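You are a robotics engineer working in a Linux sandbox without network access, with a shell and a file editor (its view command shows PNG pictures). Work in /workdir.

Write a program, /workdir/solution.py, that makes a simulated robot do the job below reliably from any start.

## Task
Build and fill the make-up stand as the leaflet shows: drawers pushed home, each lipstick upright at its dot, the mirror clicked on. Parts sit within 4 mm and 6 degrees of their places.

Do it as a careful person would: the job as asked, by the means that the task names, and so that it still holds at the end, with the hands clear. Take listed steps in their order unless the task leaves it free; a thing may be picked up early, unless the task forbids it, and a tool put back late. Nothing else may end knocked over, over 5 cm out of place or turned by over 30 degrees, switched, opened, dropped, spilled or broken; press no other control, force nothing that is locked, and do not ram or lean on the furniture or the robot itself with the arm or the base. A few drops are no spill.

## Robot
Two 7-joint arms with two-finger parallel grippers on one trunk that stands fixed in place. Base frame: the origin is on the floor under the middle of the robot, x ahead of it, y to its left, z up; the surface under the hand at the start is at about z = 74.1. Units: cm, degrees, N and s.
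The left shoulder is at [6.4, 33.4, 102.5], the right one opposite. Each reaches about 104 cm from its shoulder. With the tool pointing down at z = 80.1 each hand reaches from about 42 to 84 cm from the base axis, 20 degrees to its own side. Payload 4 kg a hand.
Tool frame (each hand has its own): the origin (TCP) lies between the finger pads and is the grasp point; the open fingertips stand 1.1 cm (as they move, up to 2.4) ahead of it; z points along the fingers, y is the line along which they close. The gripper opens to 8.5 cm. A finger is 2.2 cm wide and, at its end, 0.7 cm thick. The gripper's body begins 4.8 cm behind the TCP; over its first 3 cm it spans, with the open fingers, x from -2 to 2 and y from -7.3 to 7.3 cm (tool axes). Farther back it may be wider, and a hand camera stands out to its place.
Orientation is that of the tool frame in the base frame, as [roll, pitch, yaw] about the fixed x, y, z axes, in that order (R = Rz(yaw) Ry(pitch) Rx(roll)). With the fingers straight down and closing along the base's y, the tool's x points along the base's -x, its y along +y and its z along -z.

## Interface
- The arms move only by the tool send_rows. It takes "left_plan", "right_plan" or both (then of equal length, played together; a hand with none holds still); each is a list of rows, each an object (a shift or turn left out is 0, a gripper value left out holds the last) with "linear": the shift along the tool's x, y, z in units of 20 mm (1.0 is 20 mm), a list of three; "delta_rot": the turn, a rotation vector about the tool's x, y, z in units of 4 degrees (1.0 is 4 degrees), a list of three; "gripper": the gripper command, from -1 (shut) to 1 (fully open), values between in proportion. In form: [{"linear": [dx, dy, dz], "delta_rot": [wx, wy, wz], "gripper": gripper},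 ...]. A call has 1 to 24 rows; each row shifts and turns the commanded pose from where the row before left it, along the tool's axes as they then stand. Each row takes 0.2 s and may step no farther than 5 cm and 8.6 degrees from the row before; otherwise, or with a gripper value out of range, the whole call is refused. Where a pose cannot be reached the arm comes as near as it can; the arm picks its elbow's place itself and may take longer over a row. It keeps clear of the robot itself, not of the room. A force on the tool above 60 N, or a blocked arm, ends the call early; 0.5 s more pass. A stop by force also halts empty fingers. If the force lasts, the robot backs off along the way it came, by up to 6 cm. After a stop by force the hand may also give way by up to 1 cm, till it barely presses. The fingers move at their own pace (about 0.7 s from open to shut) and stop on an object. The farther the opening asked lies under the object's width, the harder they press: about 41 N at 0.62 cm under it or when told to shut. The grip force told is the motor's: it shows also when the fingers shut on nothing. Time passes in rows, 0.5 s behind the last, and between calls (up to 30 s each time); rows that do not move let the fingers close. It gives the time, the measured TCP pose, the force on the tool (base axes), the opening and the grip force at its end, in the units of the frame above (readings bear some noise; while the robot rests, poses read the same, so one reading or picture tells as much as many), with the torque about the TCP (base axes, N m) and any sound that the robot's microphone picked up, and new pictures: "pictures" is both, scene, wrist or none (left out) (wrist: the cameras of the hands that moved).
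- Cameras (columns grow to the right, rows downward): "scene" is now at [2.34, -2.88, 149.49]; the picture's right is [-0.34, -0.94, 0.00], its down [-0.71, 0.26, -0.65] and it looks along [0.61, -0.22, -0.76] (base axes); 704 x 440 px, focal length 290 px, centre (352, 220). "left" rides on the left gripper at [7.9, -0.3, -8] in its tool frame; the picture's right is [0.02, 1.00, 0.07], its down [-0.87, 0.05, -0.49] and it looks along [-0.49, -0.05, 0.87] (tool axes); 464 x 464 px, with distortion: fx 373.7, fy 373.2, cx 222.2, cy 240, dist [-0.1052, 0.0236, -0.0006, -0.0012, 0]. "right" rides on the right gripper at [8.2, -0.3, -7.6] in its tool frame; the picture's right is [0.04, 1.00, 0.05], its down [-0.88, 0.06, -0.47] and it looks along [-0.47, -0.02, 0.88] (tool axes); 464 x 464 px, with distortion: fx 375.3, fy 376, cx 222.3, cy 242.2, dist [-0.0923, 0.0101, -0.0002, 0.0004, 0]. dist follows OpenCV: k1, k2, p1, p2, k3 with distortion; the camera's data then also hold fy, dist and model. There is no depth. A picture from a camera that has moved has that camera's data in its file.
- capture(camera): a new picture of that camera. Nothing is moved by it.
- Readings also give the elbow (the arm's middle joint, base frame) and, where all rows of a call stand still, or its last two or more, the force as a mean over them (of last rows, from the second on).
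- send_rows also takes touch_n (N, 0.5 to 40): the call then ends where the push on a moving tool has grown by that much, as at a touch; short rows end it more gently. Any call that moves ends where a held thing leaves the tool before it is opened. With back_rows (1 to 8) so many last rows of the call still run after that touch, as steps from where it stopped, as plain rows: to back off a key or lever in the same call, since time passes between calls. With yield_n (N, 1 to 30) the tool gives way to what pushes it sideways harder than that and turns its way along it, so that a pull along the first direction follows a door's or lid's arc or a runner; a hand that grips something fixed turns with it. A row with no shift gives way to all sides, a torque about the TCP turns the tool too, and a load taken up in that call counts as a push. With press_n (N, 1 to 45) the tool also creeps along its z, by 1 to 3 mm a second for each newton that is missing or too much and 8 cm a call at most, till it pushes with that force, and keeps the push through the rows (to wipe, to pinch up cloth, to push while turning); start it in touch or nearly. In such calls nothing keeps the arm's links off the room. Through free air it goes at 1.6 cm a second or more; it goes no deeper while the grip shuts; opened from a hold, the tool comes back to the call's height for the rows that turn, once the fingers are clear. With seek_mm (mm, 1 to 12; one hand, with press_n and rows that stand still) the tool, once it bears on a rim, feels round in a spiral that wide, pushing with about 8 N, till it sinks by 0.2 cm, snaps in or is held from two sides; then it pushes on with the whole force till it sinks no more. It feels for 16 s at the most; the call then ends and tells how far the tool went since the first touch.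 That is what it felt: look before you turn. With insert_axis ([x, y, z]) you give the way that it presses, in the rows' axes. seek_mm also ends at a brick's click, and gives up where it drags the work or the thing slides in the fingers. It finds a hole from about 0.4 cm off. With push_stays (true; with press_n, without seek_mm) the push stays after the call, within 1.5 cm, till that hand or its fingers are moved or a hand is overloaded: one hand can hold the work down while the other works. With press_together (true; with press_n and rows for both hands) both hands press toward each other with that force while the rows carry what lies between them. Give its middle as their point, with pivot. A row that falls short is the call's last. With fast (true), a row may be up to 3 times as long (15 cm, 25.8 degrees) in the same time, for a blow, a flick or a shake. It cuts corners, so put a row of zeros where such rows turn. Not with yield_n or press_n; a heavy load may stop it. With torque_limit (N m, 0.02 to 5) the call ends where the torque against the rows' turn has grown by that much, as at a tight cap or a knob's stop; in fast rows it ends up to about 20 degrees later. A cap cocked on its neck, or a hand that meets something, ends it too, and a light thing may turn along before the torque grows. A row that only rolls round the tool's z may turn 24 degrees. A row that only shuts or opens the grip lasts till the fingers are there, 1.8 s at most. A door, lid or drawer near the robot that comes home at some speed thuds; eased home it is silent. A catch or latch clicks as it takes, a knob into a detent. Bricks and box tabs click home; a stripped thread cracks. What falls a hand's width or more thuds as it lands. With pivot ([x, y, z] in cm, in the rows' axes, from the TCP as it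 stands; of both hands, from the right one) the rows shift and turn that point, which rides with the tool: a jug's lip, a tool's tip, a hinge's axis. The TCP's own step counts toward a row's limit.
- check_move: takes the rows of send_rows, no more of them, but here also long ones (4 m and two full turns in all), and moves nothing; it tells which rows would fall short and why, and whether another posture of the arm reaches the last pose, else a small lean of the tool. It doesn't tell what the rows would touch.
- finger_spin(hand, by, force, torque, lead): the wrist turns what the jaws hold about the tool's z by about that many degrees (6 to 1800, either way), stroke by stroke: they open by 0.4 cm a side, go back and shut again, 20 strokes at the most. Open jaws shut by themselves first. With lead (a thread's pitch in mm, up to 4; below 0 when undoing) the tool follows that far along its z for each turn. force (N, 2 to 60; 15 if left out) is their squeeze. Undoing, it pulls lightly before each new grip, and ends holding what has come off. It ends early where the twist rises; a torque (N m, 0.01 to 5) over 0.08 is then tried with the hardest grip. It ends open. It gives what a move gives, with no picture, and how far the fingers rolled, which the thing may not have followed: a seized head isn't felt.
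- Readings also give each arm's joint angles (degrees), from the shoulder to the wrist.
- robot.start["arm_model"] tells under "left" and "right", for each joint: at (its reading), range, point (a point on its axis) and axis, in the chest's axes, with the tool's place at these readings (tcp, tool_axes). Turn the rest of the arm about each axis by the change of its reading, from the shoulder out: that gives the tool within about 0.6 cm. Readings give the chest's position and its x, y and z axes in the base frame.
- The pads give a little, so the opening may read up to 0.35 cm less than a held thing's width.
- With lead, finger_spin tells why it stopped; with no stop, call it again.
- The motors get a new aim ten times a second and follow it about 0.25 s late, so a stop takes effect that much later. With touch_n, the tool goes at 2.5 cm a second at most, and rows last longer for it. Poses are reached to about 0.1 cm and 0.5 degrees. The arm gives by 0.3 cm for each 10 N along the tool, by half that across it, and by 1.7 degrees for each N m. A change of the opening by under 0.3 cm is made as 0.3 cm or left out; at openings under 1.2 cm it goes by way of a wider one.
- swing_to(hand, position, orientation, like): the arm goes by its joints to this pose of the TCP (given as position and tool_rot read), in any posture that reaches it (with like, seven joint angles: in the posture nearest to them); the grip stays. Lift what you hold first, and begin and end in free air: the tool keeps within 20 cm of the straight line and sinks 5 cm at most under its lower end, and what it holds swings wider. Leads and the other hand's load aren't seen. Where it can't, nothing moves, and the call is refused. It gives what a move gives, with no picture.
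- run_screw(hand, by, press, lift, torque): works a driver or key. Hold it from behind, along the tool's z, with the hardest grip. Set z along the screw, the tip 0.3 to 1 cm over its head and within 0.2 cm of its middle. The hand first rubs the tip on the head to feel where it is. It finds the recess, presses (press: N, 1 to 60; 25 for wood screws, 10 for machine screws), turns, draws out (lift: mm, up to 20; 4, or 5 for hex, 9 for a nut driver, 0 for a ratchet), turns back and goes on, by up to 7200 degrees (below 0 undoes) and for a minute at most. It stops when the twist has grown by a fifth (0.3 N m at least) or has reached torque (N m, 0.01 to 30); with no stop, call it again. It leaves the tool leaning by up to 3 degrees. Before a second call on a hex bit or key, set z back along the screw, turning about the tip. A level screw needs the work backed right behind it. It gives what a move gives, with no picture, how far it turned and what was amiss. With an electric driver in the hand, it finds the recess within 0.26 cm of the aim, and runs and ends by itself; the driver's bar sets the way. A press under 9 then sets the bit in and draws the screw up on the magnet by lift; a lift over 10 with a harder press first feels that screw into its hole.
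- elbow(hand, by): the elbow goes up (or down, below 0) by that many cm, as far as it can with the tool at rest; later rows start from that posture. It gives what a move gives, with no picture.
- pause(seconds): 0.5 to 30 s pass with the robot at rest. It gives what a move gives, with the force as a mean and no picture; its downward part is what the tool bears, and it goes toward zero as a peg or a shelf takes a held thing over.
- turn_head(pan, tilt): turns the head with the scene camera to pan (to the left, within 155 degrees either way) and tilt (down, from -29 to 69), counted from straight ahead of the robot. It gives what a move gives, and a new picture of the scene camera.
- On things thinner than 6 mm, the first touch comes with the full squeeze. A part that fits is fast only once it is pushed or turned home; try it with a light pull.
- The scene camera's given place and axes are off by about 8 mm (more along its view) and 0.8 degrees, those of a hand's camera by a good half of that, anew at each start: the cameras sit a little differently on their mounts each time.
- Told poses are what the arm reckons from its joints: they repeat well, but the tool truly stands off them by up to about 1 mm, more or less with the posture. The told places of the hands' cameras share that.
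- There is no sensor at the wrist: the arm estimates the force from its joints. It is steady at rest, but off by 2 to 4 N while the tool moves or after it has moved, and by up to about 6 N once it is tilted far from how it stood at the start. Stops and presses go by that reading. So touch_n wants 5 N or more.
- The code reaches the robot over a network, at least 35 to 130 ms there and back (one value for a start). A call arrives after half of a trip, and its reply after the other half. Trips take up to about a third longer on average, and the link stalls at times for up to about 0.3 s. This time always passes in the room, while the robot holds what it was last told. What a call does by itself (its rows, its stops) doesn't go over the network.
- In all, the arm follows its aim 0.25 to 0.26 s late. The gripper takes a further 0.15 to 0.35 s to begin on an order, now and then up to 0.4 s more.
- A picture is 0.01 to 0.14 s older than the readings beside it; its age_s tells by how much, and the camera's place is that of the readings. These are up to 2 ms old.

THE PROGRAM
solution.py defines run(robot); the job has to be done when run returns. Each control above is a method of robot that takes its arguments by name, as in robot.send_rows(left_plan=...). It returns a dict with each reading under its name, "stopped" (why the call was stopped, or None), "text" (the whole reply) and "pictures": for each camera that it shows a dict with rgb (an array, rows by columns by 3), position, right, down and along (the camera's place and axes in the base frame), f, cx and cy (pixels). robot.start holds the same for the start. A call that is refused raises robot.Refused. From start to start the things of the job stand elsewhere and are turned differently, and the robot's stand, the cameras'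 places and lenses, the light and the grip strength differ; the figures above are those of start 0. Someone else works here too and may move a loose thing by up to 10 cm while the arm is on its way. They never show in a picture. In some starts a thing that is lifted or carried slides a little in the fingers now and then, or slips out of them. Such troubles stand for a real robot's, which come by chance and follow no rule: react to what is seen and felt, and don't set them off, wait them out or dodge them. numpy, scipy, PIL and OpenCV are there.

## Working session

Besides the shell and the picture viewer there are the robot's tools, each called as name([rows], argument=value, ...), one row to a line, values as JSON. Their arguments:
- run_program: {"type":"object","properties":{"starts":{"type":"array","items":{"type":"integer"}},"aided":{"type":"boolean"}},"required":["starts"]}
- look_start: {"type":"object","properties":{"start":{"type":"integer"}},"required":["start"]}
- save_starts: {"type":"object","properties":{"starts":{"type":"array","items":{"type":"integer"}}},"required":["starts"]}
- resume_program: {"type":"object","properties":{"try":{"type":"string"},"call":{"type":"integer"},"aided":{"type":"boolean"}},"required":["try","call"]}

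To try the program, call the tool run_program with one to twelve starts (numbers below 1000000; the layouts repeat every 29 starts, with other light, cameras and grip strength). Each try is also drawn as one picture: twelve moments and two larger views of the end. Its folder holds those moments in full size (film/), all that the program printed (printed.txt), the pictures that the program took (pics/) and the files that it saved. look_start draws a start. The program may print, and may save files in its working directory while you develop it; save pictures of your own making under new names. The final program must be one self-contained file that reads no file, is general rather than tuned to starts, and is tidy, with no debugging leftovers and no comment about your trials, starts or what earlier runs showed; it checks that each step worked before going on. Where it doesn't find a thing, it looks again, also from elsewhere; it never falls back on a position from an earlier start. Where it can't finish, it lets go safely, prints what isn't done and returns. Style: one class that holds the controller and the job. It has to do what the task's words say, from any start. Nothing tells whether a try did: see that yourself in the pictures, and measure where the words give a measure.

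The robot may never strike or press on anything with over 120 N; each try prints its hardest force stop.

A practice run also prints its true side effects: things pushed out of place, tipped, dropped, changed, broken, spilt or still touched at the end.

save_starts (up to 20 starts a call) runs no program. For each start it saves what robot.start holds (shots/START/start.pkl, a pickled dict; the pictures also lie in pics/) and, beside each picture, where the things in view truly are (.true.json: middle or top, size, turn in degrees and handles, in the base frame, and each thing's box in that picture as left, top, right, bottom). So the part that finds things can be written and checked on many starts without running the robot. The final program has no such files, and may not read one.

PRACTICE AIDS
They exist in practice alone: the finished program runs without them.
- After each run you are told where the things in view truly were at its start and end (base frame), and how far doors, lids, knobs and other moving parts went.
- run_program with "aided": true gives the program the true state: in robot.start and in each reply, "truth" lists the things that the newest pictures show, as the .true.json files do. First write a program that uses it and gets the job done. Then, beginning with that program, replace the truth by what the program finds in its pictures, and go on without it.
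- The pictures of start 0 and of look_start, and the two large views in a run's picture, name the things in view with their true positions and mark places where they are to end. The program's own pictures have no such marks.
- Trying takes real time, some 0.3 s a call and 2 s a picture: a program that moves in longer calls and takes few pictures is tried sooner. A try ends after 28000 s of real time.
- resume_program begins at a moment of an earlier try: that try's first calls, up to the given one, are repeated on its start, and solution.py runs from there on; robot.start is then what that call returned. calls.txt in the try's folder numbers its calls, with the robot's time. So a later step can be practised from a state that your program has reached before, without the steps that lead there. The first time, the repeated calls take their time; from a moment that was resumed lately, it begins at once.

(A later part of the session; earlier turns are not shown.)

View /workdir/v/a.jpg

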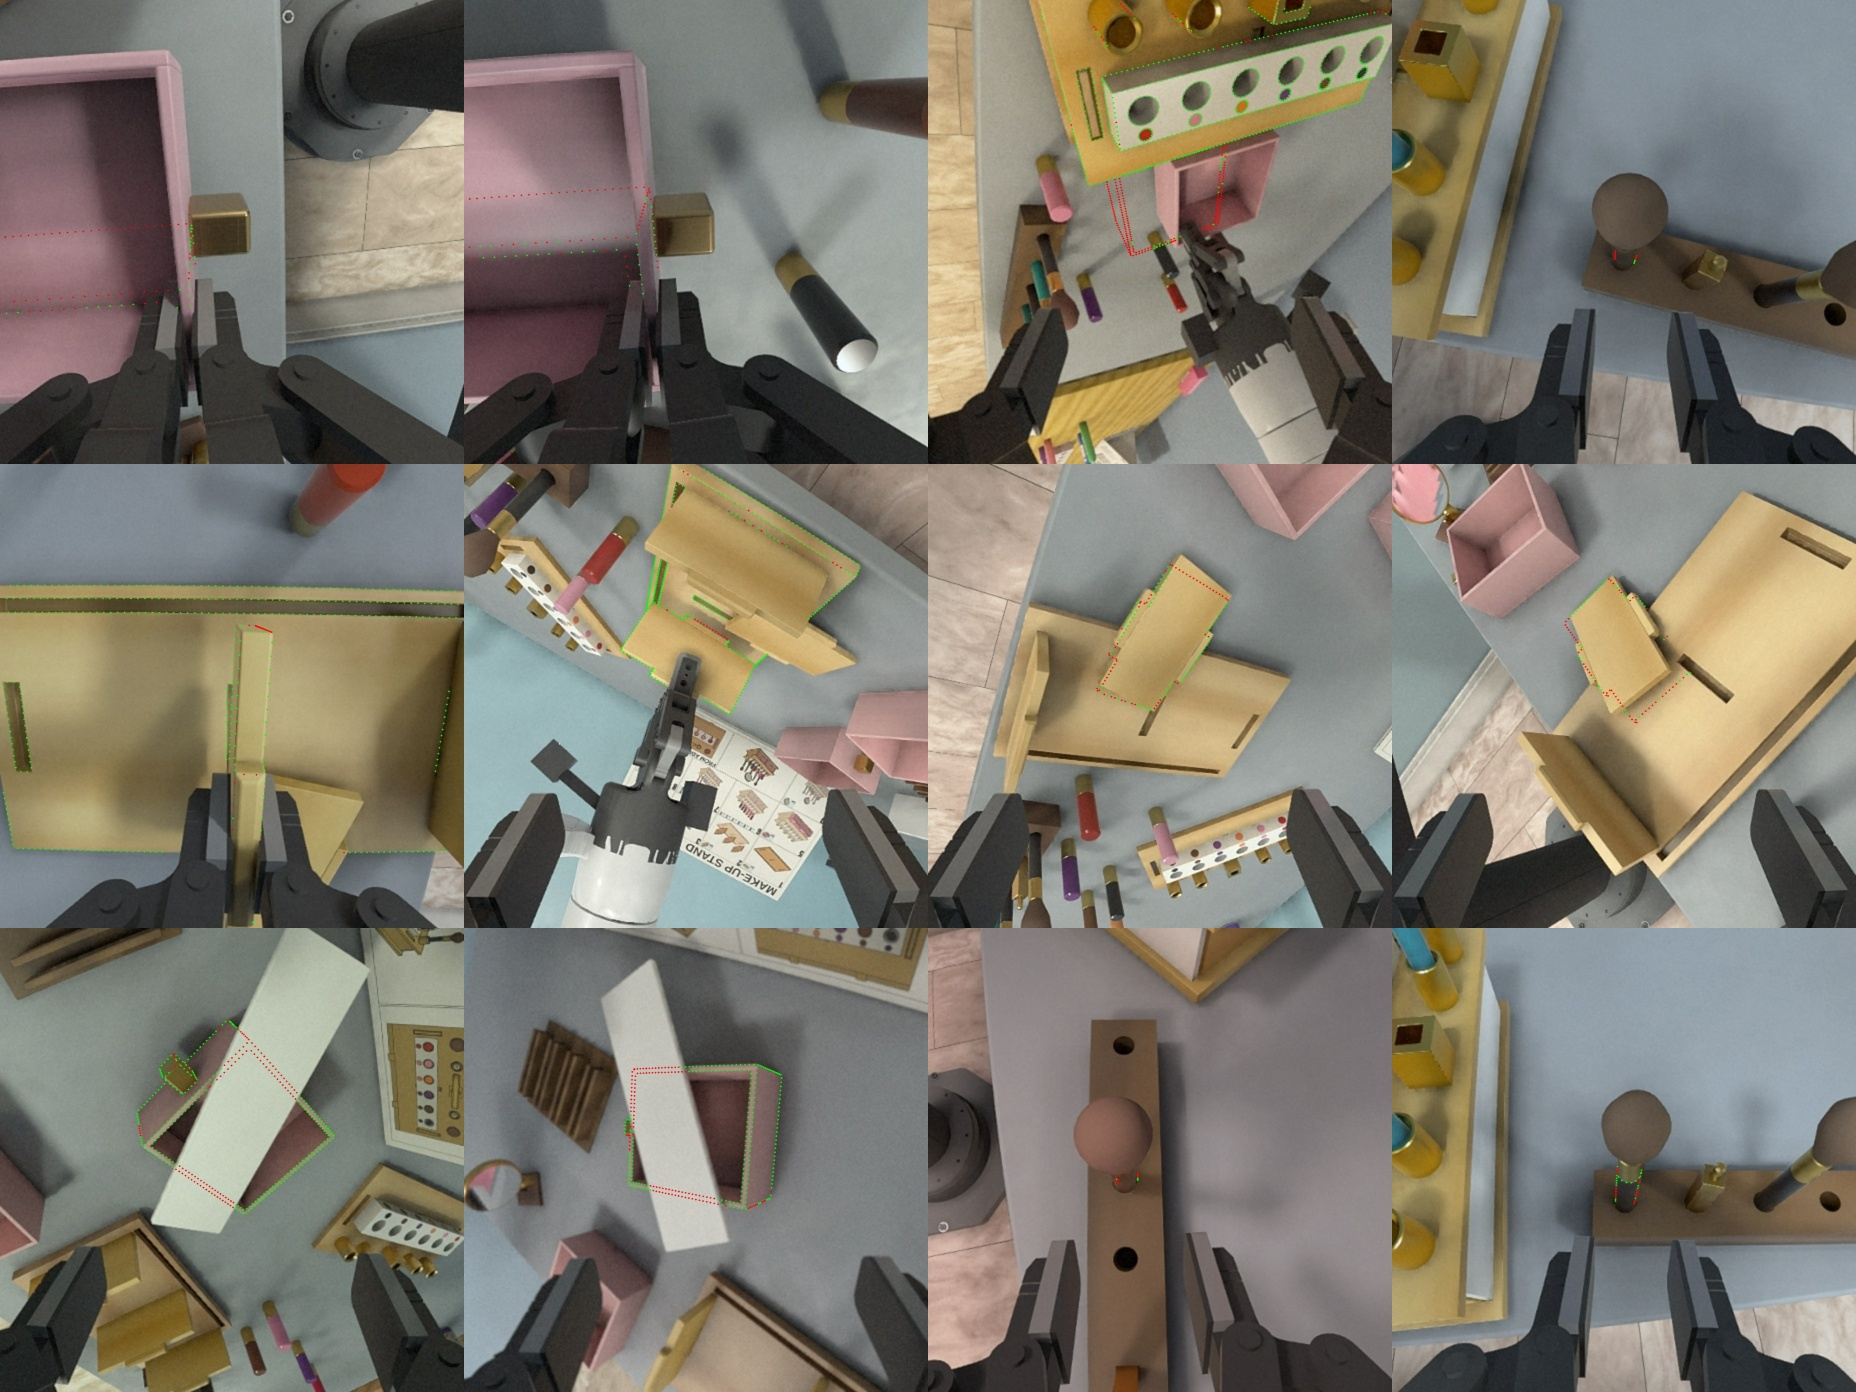

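```bash
cd /workdir && sed -n '/^SIDES/,$p' src/a_geo.py | sed -n '/def shoulder/,$p'; python jt.py 041_start42 left 336 368 | cut -c1-150
```

```text
def shoulder(hand):
    return np.array([6., 33. * SIDES[hand], 102.5])


def wrists(tools):
    return np.asarray(tools)[..., :3, :] @ [0, 0, -WRIST_TO_TCP, 1]


def arm_links(hand, tools, swivel=0.):
    """Upper arm, forearm and elbow axis for an array of tool poses, with the elbow swivelled from straight up."""
    reach = wrists(tools) - shoulder(hand)
    length = np.clip(norm(reach, axis=1, keepdims=True), 15, UPPER_ARM + FOREARM - 1e-3)
    ahead = unit(reach)
    across = unit(np.cross(Z, ahead))
    up = np.cos(np.radians(swivel)) * np.cross(ahead, across) + np.sin(np.radians(swivel)) * across
    along = (UPPER_ARM ** 2 - FOREARM ** 2 + length ** 2) / (2 * length)
    upper = along * ahead + np.sqrt(UPPER_ARM ** 2 - along ** 2) * up
    return upper, length * ahead - upper, np.cross(up, ahead)


def posture(hand, tools, swivel=0.):
    """Joint angles for an array of tool poses."""
    tools = np.asarray(tools)
    *links, hinge = arm_links(hand, tools, swivel)
    upper, lower = (np.stack([np.cross(hinge, link), hinge, link], axis=2) for link in map(unit, links))
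    wrist = lower.transpose(0, 2, 1) @ tools[:, :3, :3] * [-1, -1, 1]

    def ball_joint(m):
        return [np.arctan2(m[:, 1, 2], m[:, 0, 2]), np.arccos(np.clip(m[:, 2, 2], -1, 1)),
                np.arctan2(m[:, 2, 1], -m[:, 2, 0])]

    bend = np.arccos(np.clip((upper[:, :, 2] * lower[:, :, 2]).sum(1), -1, 1))
    side = SIDES[hand]
    return np.degrees(ball_joint(upper) + [bend] + ball_joint(wrist)).T * [-side, 1, side, 1, side, 1, side]


def tool_in_posture(hand, joints):
    side = SIDES[hand]
    q = joints * [-side, 1, side, 1, side, 1, side]
    elbow = pose(shoulder(hand)) @ turn(Z, q[0]) @ turn(Y, q[1]) @ turn(Z, q[2]) @ shift(z=UPPER_ARM) @ turn(Y, q[3])
    return elbow @ shift(z=FOREARM) @ turn(Z, q[4]) @ turn(Y, q[5]) @ turn(Z, q[6] + 180) @ shift(z=WRIST_TO_TCP)


def arm_balls(hand, tools):
    """Balls (x, y, z, radius) that enclose an arm at each of the tool poses."""
    tools = np.asarray(tools)
    upper, lower, _ = arm_links(hand, tools)
    balls = [((tools @ [x, 0, z, 1])[:, :3], radius)
             for x, z, radius in ((0, -1, 5.5), (0, -7, 7.5), (8, -9.5, 3), (1.5, -15, 7.5), (0, -23, 5.5))]
    balls += [(shoulder(hand) + upper + share * lower, 6) for share in (.25, .5, .75, 1)]
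    balls += [(shoulder(hand) + share * upper, 7) for share in (.5, .75, 1)]
    return np.vstack([np.c_[centres, np.full(len(tools), radius)] for centres, radius in balls])


def ball_gap(first, second):
    return (norm(first[:, None, :3] - second[:, :3], axis=2) - first[:, None, 3] - second[:, 3]).min()


def drawn_in(hand, tool):
    """The tool pose, shifted level toward the shoulder where the arm would be overstretched."""
    reach = wrists(tool) - shoulder(hand)
    excess = norm(reach[:2]) - np.sqrt(max(70.5 ** 2 - reach[2] ** 2, 0))
    return pose(-max(excess, 0) * unit(reach * [1, 1, 0])) @ tool


def ease(hand, tools):
    """Degrees to spare at each tool pose, to the joints' ends, a straight wrist and an upright upper arm; the elbow may stray."""
    q = np.array([posture(hand, tools, swivel) for swivel in (0, -25, 25)]).transpose(2, 0, 1)
    ends = np.minimum(112 - q[5], 166 - abs(q[6])) - [[0], [5], [5]]
    wrist = np.minimum(2 * (q[5] - 8), 170 - abs(q[4]))
    upper_arm = 12 + 2 * q[1, 0] * np.sign(100 - abs(q[0, 0]))
    return np.min([q[3, 0] - 22, 138 - q[3, 0], ends.max(0), wrist.min(0), upper_arm], axis=0)


def rows_through(poses, **more):
    return [{'linear': (step[:3] / 2).tolist(), 'delta_rot': (step[3:] / 4).tolist(), **more}
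            for step in map(difference, poses, poses[1:])]


def straight(stops, step=4.5):
    """Poses in small steps along straight lines through the stops."""
    path = []
    for first, second in zip(stops, stops[1:]):
        change = difference(first, second)
        count = int(np.ceil(max(norm(change[:3]), norm(change[3:]) / 1.8) / step - 1e-3))
        path += [nudged(first, change * (i + 1) / count) for i in range(count)]
    return path


def swept(hand, start, end):
    """Poses in small steps as the joints turn evenly from one posture to another, which keeps them within their limits.
    The wrist stays well bent while the forearm rolls, so that it doesn't flip."""
    def tool_at(share):
        return tool_in_posture(hand, start + share * (end - start) + np.sin(np.pi * share) * bend)

    bend = np.eye(7)[5] * max(55 - (start[5] + end[5]) / 2, 0) * min(abs(end[4] - start[4]) / 90, 1)
    shares = np.linspace(0, 1, 25)
    tools = list(map(tool_at, shares))
    rows = np.cumsum([0] + [max(distance / 4.4, angle / 7.9) for distance, angle in map(apart, tools, tools[1:])])
    return list(map(tool_at, np.interp(np.linspace(0, rows[-1], int(rows[-1]) + 2)[1:], rows, shares)))


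def route(hand, joints, way_out, way_in):
    """Poses straight through the stops of the way out, across by the joints, and straight through those of the way in."""
    def postures(tools):
        usual = posture(hand, tools)
        return usual if joints[5] > 0 else wrapped(usual * [1, 1, 1, 1, 1, -1, 1] + 180 * rolls)

    path, rolls = straight(way_out), np.array([0, 0, 0, 0, 1, 0, 1])
    start = np.unwrap(np.vstack([joints * rolls, postures(way_out[:1] + path)]), period=360, axis=0)[-1]
    end = np.unwrap(postures(way_in[::-1]), period=360, axis=0)[-1]
    return path + swept(hand, start, end) + straight(way_in)
0 0s 349 send_ [50 15 104] [150 -36 141 85 -26 78 -107] model [-5 32 0 83 -45 87 -94] elb [22 11 34] [22 2 36]
0 0s 353 send_ [48 12 103] [152 -36 128 84 -8 76 -64] model [5 28 0 82 -34 84 -44] elb [22 10 34] [20 -2 37]
0 0s 354 send_ [46 10 104] [156 -38 113 83 12 77 -23] model [15 25 0 82 -23 80 6] elb [24 9 33] [17 -5 38]
0 0s 355 elbow [46 10 103] [168 -28 141 83 -6 77 -6] model [15 25 0 82 -23 80 6] elb [20 2 37] [17 -5 38]
0 0s 356 send_ [46 8 102] [166 -32 124 86 12 72 22] model [23 23 0 84 -15 73 44] elb [21 4 36] [15 -6 39]
```

```bash
cd /workdir && sed -n '/^def layer_maker/,$p' src/e_find.py;  W=230 ./mis.sh 041_start45 3 0 | tail -9
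```

```text
def layer_maker(views, known, height, area=1, doubt=.6):
    """Returns a function that maps, over an area of the table, where all views show a colour at a height above it."""
    masks = [uncovered(view, known) for view in views]
    knots = GRID_ORIGIN + CELL * (8 * np.stack(np.indices(np.array(GRID_CELLS) // 8), -1) + 3.5)

    @functools.lru_cache(maxsize=None)
    def pictures(colour):
        return [np.dstack([np.uint8(255 * likeness(tones(view), colour)) * mask, 255 * mask])
                for view, mask in zip(views, masks)]

    @functools.lru_cache(maxsize=None)
    def layer(colour, z):
        points = np.dstack([knots, np.full(knots.shape[:2], height + z)])
        grids = [np.clip(project(view, camera_of(view), points), -9999, 9999).astype(np.float32) for view in views]
        sums = sum(np.float32(cv2.remap(picture, cv2.resize(grid, GRID_CELLS[::-1]), None, cv2.INTER_LINEAR))
                   for grid, picture in zip(grids, pictures(colour)))
        return area * sums[..., 0] / (sums[..., 1] + 255 * doubt)

    return layer


def table_area(views, height):
    """The cells that lie on the table top."""
    bare = np.uint8(layer_maker(views, [], height, doubt=.05)('table', 0) > .42)
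    bare = cv2.morphologyEx(bare, cv2.MORPH_OPEN, np.ones((7, 7)))
    count, labels, stats, _ = cv2.connectedComponentsWithStats(bare)
    patches = [label for label in range(1, count) if stats[label, cv2.CC_STAT_AREA] > .15 * bare.sum()]
    return cv2.fillConvexPoly(0 * bare, cv2.convexHull(cv2.findNonZero(np.uint8(np.isin(labels, patches)))), 1)


def spread_out(points, count):
    """So many of the points that lie far from each other."""
    chosen, distances = [], np.full(len(points), np.inf)
    for _ in range(min(count, len(points))):
        chosen.append(distances.argmax())
        distances = np.minimum(distances, norm(points - points[chosen[-1]], axis=1))
    return points[chosen]


def marks_of(body, stance, sunk):
    """Weighted points at which a shape so standing shows each of its colours, and points beside it where it doesn't."""
    points, normals = apply(stance, body.skin), body.normals @ stance[:3, :3].T
    looks = np.select([(body.colours == 'wood') & (normals[:, 2] > .7), body.colours == 'brass'], ['pale', 'gleam'], body.colours)
    usable = (looks != '') & (body.skin[:, 2] >= sunk) & (normals[:, 2] > np.where(np.isin(looks, ('wood', 'white')), .4, -.4))
    colours, counts = np.unique(looks[usable], return_counts=True)
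    marks = []
    for colour, share in zip(colours, np.sqrt(counts) / np.sqrt(counts).sum()):
        own = usable & (looks == colour)
        beside = np.vstack([points[own] + apply(turn(Z, angle), X) for angle in range(0, 360, 45)])
        beside = beside[KDTree(points[own, :2]).query(beside[:, :2])[0] > .9]
        for places, weight in (((points - .2 * normals)[own], share), (beside, -.8 * share)):
            places = spread_out(places, int(40 * share) + 1)
            marks += [Record(place=place, colour=colour, weight=np.float32(weight / len(places))) for place in places]
    return marks


def proposals(marks, period, layer, area):
    """Yields the level poses in an area at which the marks are met best, each with its score."""
    places = np.array([mark.place for mark in marks])
    rows, columns = np.nonzero(area)
    corner = np.array([rows.min(), columns.min()])
    area = area[corner[0]:rows.max() + 1, corner[1]:columns.max() + 1]
    yaws = np.arange(0, period, min(15., 45 / norm(places[:, :2], axis=1).max()))
    scores = np.zeros((len(yaws),) + area.shape, np.float32)
    turns = np.array([turn(Z, yaw)[:2, :3] for yaw in yaws])
    for mark in marks:
        padded = mark.weight * np.pad(layer(mark.colour, round(mark.place[2] / .7) * .7), 90)
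        for score, (i, j) in zip(scores, np.rint(turns @ mark.place / CELL).astype(int) + corner + 90):
            score += padded[i:i + area.shape[0], j:j + area.shape[1]]
    scores *= area
    while True:
        k, i, j = np.unravel_index(scores.argmax(), scores.shape)
        yield scores[k, i, j], shift(*(GRID_ORIGIN + CELL * (corner + (i, j)))) @ turn(Z, yaws[k])
        scores[abs(wrapped(yaws - yaws[k], period)) < min(25, period / 8), max(i - 4, 0):i + 5, max(j - 4, 0):j + 5] = 0


def colour_match(subject, views, others):
    """How well the views show each of a thing's colours where it should be; a colour out of sight counts as doubtful."""
    body = subject.shape
    _, labels, counts = np.unique(body.colours, return_inverse=True, return_counts=True)
    picks = np.flatnonzero(~np.isin(body.colours, ('', 'white')) & (body.skin[:, 2] >= subject.sunk)
                           & (np.random.default_rng(0).random(len(labels)) < 250 / counts[labels]))
    found = {colour: [.2] for colour in body.colours[picks]}
    for view in views if found else ():
        frame, camera = placed(subject, view), camera_of(view, subject)
        points = apply(frame, body.skin[picks])
        seen = (body.normals[picks] @ frame[:3, :3].T * unit(camera[:3, 3] - points)).sum(1) > .3
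        seen &= visible(view, points, [subject] + excluding(others, [subject]), subject)
        for colour in set(body.colours[picks][seen]):
            pixels = project(view, camera, points[seen & (body.colours[picks] == colour)])
            found[colour].extend(likeness(sample(tones(view), pixels), colour))
    return np.prod([np.mean(values) ** (1 / len(found)) for values in found.values()]) if found else .72
764 CHOSEN powder brush left [0 0 6] -40 4.27 3.60 left [0 0 6] -40 4.22 3.60 meet None cost 8.49
769 TANGLED left [10.9 23.1 30.7 123.3 -76.4 70 -114.1] [36.37 -29.15 86.28 -179.8 -40.4 -0.1]
787 travel fault left 30 [47.52 16.75 98.31 -126.7 12.5 -169.5] [36.37 -29.15 86.28 -179.8 -40.4 -0.1]
787 MISHAP there is no free way for the left arm approach>poise>travel>cross>plan_travel
--
851 CHOSEN powder brush left [0 0 6] 40 5.57 3.60 left [0 0 6] 40 5.88 3.60 meet None cost 11.45
857 TANGLED left [-0.4 40.2 4.4 85.9 -54.7 88 18.7] [36.1 -36.31 86.29 179.3 40 164.5]
876 travel fault left 30 [50.44 10.7 99.86 123.9 19.9 -5] [36.1 -36.31 86.29 179.3 40 164.5]
876 MISHAP there is no free way for the left arm approach>poise>travel>cross>plan_travel
```

```bash
cd /workdir && wc -l src/*.py && cat src/a_geo.py src/b_shape.py
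```

```text
   208 src/a_geo.py
   153 src/b_shape.py
   173 src/c_parts.py
   217 src/d_edge.py
   167 src/e_find.py
   215 src/f_move.py
   225 src/g_see.py
    74 src/h_hold.py
   121 src/i_plan.py
   261 src/j_put.py
   161 src/k_room.py
   293 src/m_job.py
    28 src/t_mot.py
    86 src/z_log.py
  2382 total
"""Builds and fills the make-up stand. Lengths are in cm, angles in degrees, poses are 4 x 4 matrices."""
import contextlib
import functools
import heapq
import itertools
from types import SimpleNamespace as Record

import cv2
import numpy as np
from scipy.optimize import linear_sum_assignment
from scipy.spatial import ConvexHull, KDTree
from scipy.spatial.transform import Rotation

# ---------------------------------------------------------------- poses

X, Y, Z = np.eye(3)
norm = np.linalg.norm


def pose(place=(0, 0, 0), axes=np.eye(3)):
    result = np.eye(4)
    result[:3, :3], result[:3, 3] = axes, place
    return result


def shift(x=0., y=0., z=0.):
    return pose((x, y, z))


def turn(axis, angle=1.):
    return pose(axes=cv2.Rodrigues(np.radians(angle) * np.asarray(axis, float))[0])


def inverse(frame):
    return pose(-frame[:3, 3] @ frame[:3, :3], frame[:3, :3].T)


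def apply(frame, points):
    return np.asarray(points) @ frame[:3, :3].T + frame[:3, 3]


def rotation_vector(frame):
    return Rotation.from_matrix(frame[:3, :3]).as_rotvec(degrees=True)


def nudged(frame, step):
    """The frame shifted by step[:3] and turned by step[3:6], in its own axes."""
    return frame @ pose(step[:3]) @ turn(step[3:6])


def difference(start, end):
    """The step for which nudged(start, step) is end."""
    between = inverse(start) @ end
    return np.r_[between[:3, 3], rotation_vector(between)]


def apart(first, second):
    """Distance and angle between two poses."""
    step = difference(first, second)
    return norm(step[:3]), norm(step[3:])


def levelled(frame, z):
    return shift(frame[0, 3], frame[1, 3], z) @ turn(Z, heading(frame[:, 0]))


def unit(vectors):
    return vectors / np.maximum(norm(vectors, axis=-1, keepdims=True), 1e-9)


def wrapped(angle, period=360.):
    return (angle + period / 2) % period - period / 2


def heading(vector):
    return np.degrees(np.arctan2(vector[1], vector[0]))


def angle_between(first, second):
    return np.degrees(np.arctan2(norm(np.cross(first, second)), np.dot(first, second)))


def aligning(start, end):
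    """The smallest turn that takes one direction into another."""
    return turn(unit(np.cross(start, end)), angle_between(start, end))


# ---------------------------------------------------------------- arms

SIDES = {'left': 1, 'right': -1}
OTHER = {'left': 'right', 'right': 'left'}
UPPER_ARM, FOREARM, WRIST_TO_TCP = 42.08, 31.44, 30.95
REACH = 95.  # over the table, from under a shoulder
FINGERS_DOWN = turn(X, 180)


def shoulder(hand):
    return np.array([6., 33. * SIDES[hand], 102.5])


def wrists(tools):
    return np.asarray(tools)[..., :3, :] @ [0, 0, -WRIST_TO_TCP, 1]


def arm_links(hand, tools, swivel=0.):
    """Upper arm, forearm and elbow axis for an array of tool poses, with the elbow swivelled from straight up."""
    reach = wrists(tools) - shoulder(hand)
    length = np.clip(norm(reach, axis=1, keepdims=True), 15, UPPER_ARM + FOREARM - 1e-3)
    ahead = unit(reach)
    across = unit(np.cross(Z, ahead))
    up = np.cos(np.radians(swivel)) * np.cross(ahead, across) + np.sin(np.radians(swivel)) * across
    along = (UPPER_ARM ** 2 - FOREARM ** 2 + length ** 2) / (2 * length)
    upper = along * ahead + np.sqrt(UPPER_ARM ** 2 - along ** 2) * up
    return upper, length * ahead - upper, np.cross(up, ahead)


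def posture(hand, tools, swivel=0.):
    """Joint angles for an array of tool poses."""
    tools = np.asarray(tools)
    *links, hinge = arm_links(hand, tools, swivel)
    upper, lower = (np.stack([np.cross(hinge, link), hinge, link], axis=2) for link in map(unit, links))
    wrist = lower.transpose(0, 2, 1) @ tools[:, :3, :3] * [-1, -1, 1]

    def ball_joint(m):
        return [np.arctan2(m[:, 1, 2], m[:, 0, 2]), np.arccos(np.clip(m[:, 2, 2], -1, 1)),
                np.arctan2(m[:, 2, 1], -m[:, 2, 0])]

    bend = np.arccos(np.clip((upper[:, :, 2] * lower[:, :, 2]).sum(1), -1, 1))
    side = SIDES[hand]
    return np.degrees(ball_joint(upper) + [bend] + ball_joint(wrist)).T * [-side, 1, side, 1, side, 1, side]


def tool_in_posture(hand, joints):
    side = SIDES[hand]
    q = joints * [-side, 1, side, 1, side, 1, side]
    elbow = pose(shoulder(hand)) @ turn(Z, q[0]) @ turn(Y, q[1]) @ turn(Z, q[2]) @ shift(z=UPPER_ARM) @ turn(Y, q[3])
    return elbow @ shift(z=FOREARM) @ turn(Z, q[4]) @ turn(Y, q[5]) @ turn(Z, q[6] + 180) @ shift(z=WRIST_TO_TCP)


def arm_balls(hand, tools):
    """Balls (x, y, z, radius) that enclose an arm at each of the tool poses."""
    tools = np.asarray(tools)
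    upper, lower, _ = arm_links(hand, tools)
    balls = [((tools @ [x, 0, z, 1])[:, :3], radius)
             for x, z, radius in ((0, -1, 5.5), (0, -7, 7.5), (8, -9.5, 3), (1.5, -15, 7.5), (0, -23, 5.5))]
    balls += [(shoulder(hand) + upper + share * lower, 6) for share in (.25, .5, .75, 1)]
    balls += [(shoulder(hand) + share * upper, 7) for share in (.5, .75, 1)]
    return np.vstack([np.c_[centres, np.full(len(tools), radius)] for centres, radius in balls])


def ball_gap(first, second):
    return (norm(first[:, None, :3] - second[:, :3], axis=2) - first[:, None, 3] - second[:, 3]).min()


def drawn_in(hand, tool):
    """The tool pose, shifted level toward the shoulder where the arm would be overstretched."""
    reach = wrists(tool) - shoulder(hand)
    excess = norm(reach[:2]) - np.sqrt(max(70.5 ** 2 - reach[2] ** 2, 0))
    return pose(-max(excess, 0) * unit(reach * [1, 1, 0])) @ tool


def ease(hand, tools):
    """Degrees to spare at each tool pose, to the joints' ends, a straight wrist and an upright upper arm; the elbow may stray."""
    q = np.array([posture(hand, tools, swivel) for swivel in (0, -25, 25)]).transpose(2, 0, 1)
    ends = np.minimum(112 - q[5], 166 - abs(q[6])) - [[0], [5], [5]]
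    wrist = np.minimum(2 * (q[5] - 8), 170 - abs(q[4]))
    upper_arm = 12 + 2 * q[1, 0] * np.sign(100 - abs(q[0, 0]))
    return np.min([q[3, 0] - 22, 138 - q[3, 0], ends.max(0), wrist.min(0), upper_arm], axis=0)


def rows_through(poses, **more):
    return [{'linear': (step[:3] / 2).tolist(), 'delta_rot': (step[3:] / 4).tolist(), **more}
            for step in map(difference, poses, poses[1:])]


def straight(stops, step=4.5):
    """Poses in small steps along straight lines through the stops."""
    path = []
    for first, second in zip(stops, stops[1:]):
        change = difference(first, second)
        count = int(np.ceil(max(norm(change[:3]), norm(change[3:]) / 1.8) / step - 1e-3))
        path += [nudged(first, change * (i + 1) / count) for i in range(count)]
    return path


def swept(hand, start, end):
    """Poses in small steps as the joints turn evenly from one posture to another, which keeps them within their limits.
    The wrist stays well bent while the forearm rolls, so that it doesn't flip."""
    def tool_at(share):
        return tool_in_posture(hand, start + share * (end - start) + np.sin(np.pi * share) * bend)

    bend = np.eye(7)[5] * max(55 - (start[5] + end[5]) / 2, 0) * min(abs(end[4] - start[4]) / 90, 1)
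    shares = np.linspace(0, 1, 25)
    tools = list(map(tool_at, shares))
    rows = np.cumsum([0] + [max(distance / 4.4, angle / 7.9) for distance, angle in map(apart, tools, tools[1:])])
    return list(map(tool_at, np.interp(np.linspace(0, rows[-1], int(rows[-1]) + 2)[1:], rows, shares)))


def route(hand, joints, way_out, way_in):
    """Poses straight through the stops of the way out, across by the joints, and straight through those of the way in."""
    def postures(tools):
        usual = posture(hand, tools)
        return usual if joints[5] > 0 else wrapped(usual * [1, 1, 1, 1, 1, -1, 1] + 180 * rolls)

    path, rolls = straight(way_out), np.array([0, 0, 0, 0, 1, 0, 1])
    start = np.unwrap(np.vstack([joints * rolls, postures(way_out[:1] + path)]), period=360, axis=0)[-1]
    end = np.unwrap(postures(way_in[::-1]), period=360, axis=0)[-1]
    return path + swept(hand, start, end) + straight(way_in)


# ---------------------------------------------------------------- shapes
# A shape is made of solids (boxes and rods), which block the hand and the view, and of the edges that a camera sees.

EDGE_STEP, SKIN_STEP = .35, .6


def spaced(low, high, step):
    return np.linspace(low, high, int((high - low) / step + .87) + 1)


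def line(start, end, faces=((0, 0, 0), (0, 0, 0)), step=EDGE_STEP):
    """A straight edge; faces holds the normals of the faces that meet there, times their widths."""
    start, end = np.array(start, float), np.array(end, float)
    count = int(norm(end - start) / step + .37) or 1
    return [('edge', np.r_[start + t * (end - start), unit(end - start), faces[0], faces[1], 0])
            for t in (np.arange(count) + .7) / (count + .4)]


def ring(centre, radius, axes=(X, Y)):
    count = int(10 + 9 * radius + .37)
    angles = np.arange(count) * 2 * np.pi / count
    return [('edge', np.r_[centre + radius * (c * axes[0] + s * axes[1]), c * axes[1] - s * axes[0], np.zeros(7)])
            for c, s in zip(np.cos(angles), np.sin(angles))]


def rim(x, y, z, half_x, half_y):
    corners = [(x + a * half_x, y + b * half_y, z) for a, b in ((-1, -1), (1, -1), (1, 1), (-1, 1), (-1, -1))]
    return sum((line(*pair) for pair in zip(corners, corners[1:])), [])


def flanks(x, y, heights, radii):
    """The outline of a round upright body, which lies wherever the camera's rays graze it."""
    return [('edge', np.r_[x, y, z, Z, np.zeros(6), side * radius])
            for z, radius in np.broadcast(heights, radii) for side in (-1, 1)]


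def box(xs, ys, zs, colour, edged=True):
    """A box between limits; a single number means plus and minus that much."""
    limits = np.array([(-span, span) if np.isscalar(span) else sorted(span) for span in (xs, ys, zs)], float)
    centre, half = limits.mean(1), np.ptp(limits, axis=1) / 2
    items = [('solid', pose(centre), half, False, colour)]
    for axis, a, b in itertools.product(range(3) if edged else (), (-1, 1), (-1, 1)):
        along, first, second = np.roll(np.eye(3), -axis, 0) * [[1], [a], [b]]
        middle = centre + (first + second) * half
        items += line(middle - along * half, middle + along * half,
                      (first * 2 * abs(second @ half), second * 2 * abs(first @ half)))
    return items


def rod(x, y, zs, radius, colour, edged=True):
    items = [('solid', shift(x, y, np.mean(zs)), np.array([radius, radius, np.ptp(zs) / 2]), True, colour)]
    return items + (flanks(x, y, spaced(zs[0] + .25, zs[1] - .25, EDGE_STEP), radius) if edged else [])


def skin_of(half, is_round):
    """Points on a solid's surface, each with its normal."""
    rows = []
    if is_round:
        for radius in spaced(0, half[0], SKIN_STEP):
            for angle in spaced(0, 2 * np.pi, SKIN_STEP / max(radius, .1))[1:]:
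                out = np.array([np.cos(angle), np.sin(angle), 0])
                if radius < half[0]:
                    rows += [np.r_[radius * out + side * half[2] * Z, side * Z] for side in (-1, 1)]
                else:
                    rows += [np.r_[radius * out + z * Z, out] for z in spaced(-half[2], half[2], SKIN_STEP)]
        return np.array(rows)
    grid = np.stack(np.meshgrid(*[spaced(-h, h, min(SKIN_STEP, h)) for h in half]), -1).reshape(-1, 3)
    outside = abs(grid) > half - 1e-6
    grid, outside = grid[outside.any(1)], outside[outside.any(1)]
    return np.c_[grid, np.eye(3)[(outside / half).argmax(1)] * np.sign(grid)]


def shape(items, skin=True):
    frames, halves, rounds, colours = map(np.array, zip(*[item[1:] for item in items if item[0] == 'solid']))
    edges = np.array([item[1] for item in items if item[0] == 'edge']).reshape(-1, 13)
    result = Record(frames=frames, halves=halves, rounds=rounds, points=edges[:, :3], tangents=edges[:, 3:6],
                    faces=edges[:, 6:12].reshape(-1, 2, 3), radii=edges[:, 12])
    octagon = np.array([(np.cos(angle), np.sin(angle), z) for angle in np.arange(8) * np.pi / 4 for z in (-1, 1)])
    result.corners = np.array([apply(frame, half * (octagon if is_round else octagon.round()))
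                               for frame, half, is_round in zip(frames, halves, rounds)])
    result.low, result.high = result.corners.min((0, 1)), result.corners.max((0, 1))
    result.centre, result.radius = (result.low + result.high) / 2, norm(result.high - result.low) / 2
    if skin:
        skins = [skin_of(*solid) for solid in zip(result.halves, rounds)]
        points = np.vstack([apply(frame, rows[:, :3]) for frame, rows in zip(frames, skins)])
        normals = np.vstack([rows[:, 3:] @ frame[:3, :3].T for frame, rows in zip(frames, skins)])
        bare = distance_to(result, points + .05 * normals) > .02
        result.skin, result.normals = points[bare], normals[bare]
        result.colours = np.repeat(colours, [len(rows) for rows in skins])[bare]
    return result


def rescale(body, factor):
    body.radius *= factor
    for lengths in (body.frames[:, :3, 3], body.halves, body.points, body.radii, body.low, body.high, body.centre,
                    body.corners, body.skin):
        lengths *= factor


def in_solids(body, points):
    return (points[None] - body.frames[:, None, :3, 3]) @ body.frames[:, :3, :3]


def distance_to(body, points):
    """Signed distance from points in a shape's frame to its solids."""
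    local = in_solids(body, points)
    over = abs(local) - body.halves[:, None]
    rods = body.rounds
    over[rods, :, 0] = np.hypot(local[rods, :, 0], local[rods, :, 1]) - body.halves[rods, None, 0]
    over[rods, :, 1] = -99
    a, b, c = over.transpose(2, 0, 1)
    outside = np.sqrt(np.maximum(a, 0) ** 2 + np.maximum(b, 0) ** 2 + np.maximum(c, 0) ** 2)
    return (outside + np.minimum(np.maximum(np.maximum(a, b), c), 0)).min(0)


def hidden_by(body, eye, points, grow):
    """Which points a shape hides from an eye, all in the shape's frame."""
    start = in_solids(body, eye[None])
    ray = in_solids(body, points) - start + 1e-9
    half = body.halves[:, None] + grow
    first, second = (-half - start) / ray, (half - start) / ray
    enter, leave = np.minimum(first, second), np.maximum(first, second)
    rods = body.rounds
    a, b = (ray[rods, :, :2] ** 2).sum(2), (ray[rods, :, :2] * start[rods, :, :2]).sum(2)
    root = np.sqrt(np.maximum(b * b - a * ((start[rods, :, :2] ** 2).sum(2) - half[rods, :, 0] ** 2), 0))
    enter[rods, :, :2], leave[rods, :, :2] = ((-b - root) / a)[..., None], ((-b + root) / a)[..., None]
    return (np.maximum(enter.max(2), 3 / norm(points - eye, axis=1)) < np.minimum(leave.min(2), 1)).any(0)


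def gap_to(body, frame, points, enough):
    """The distance from a placed shape to the nearest of the points, counted up to what is enough."""
    local = (points - frame[:3, 3]) @ frame[:3, :3]
    for axis in range(3):
        local = local[abs(local[:, axis] - body.centre[axis]) < body.high[axis] - body.centre[axis] + enough]
    return distance_to(body, local).min(initial=enough)


def plan_gaps(frames, points, area):
    """The distances, seen from above, from a rectangle at each of the frames to each of the points."""
    frames = np.asarray(frames)
    local = (points - frames[:, None, :2, 3]) @ frames[:, :2, :2]
    return np.hypot(*(np.maximum(abs(local[..., i] - (low + high) / 2) - (high - low) / 2, 0) for i, (low, high) in enumerate(area)))


def excluding(items, others):
    return [item for item in items if all(item is not other for other in others)]


def thing(name, body, frame=None, hand=None):
    """A shape at a pose; the pose is in the tool frame while a hand carries it."""
    return Record(name=name, shape=body, pose=frame, hand=hand, sunk=0., stays=False, place=None)
```

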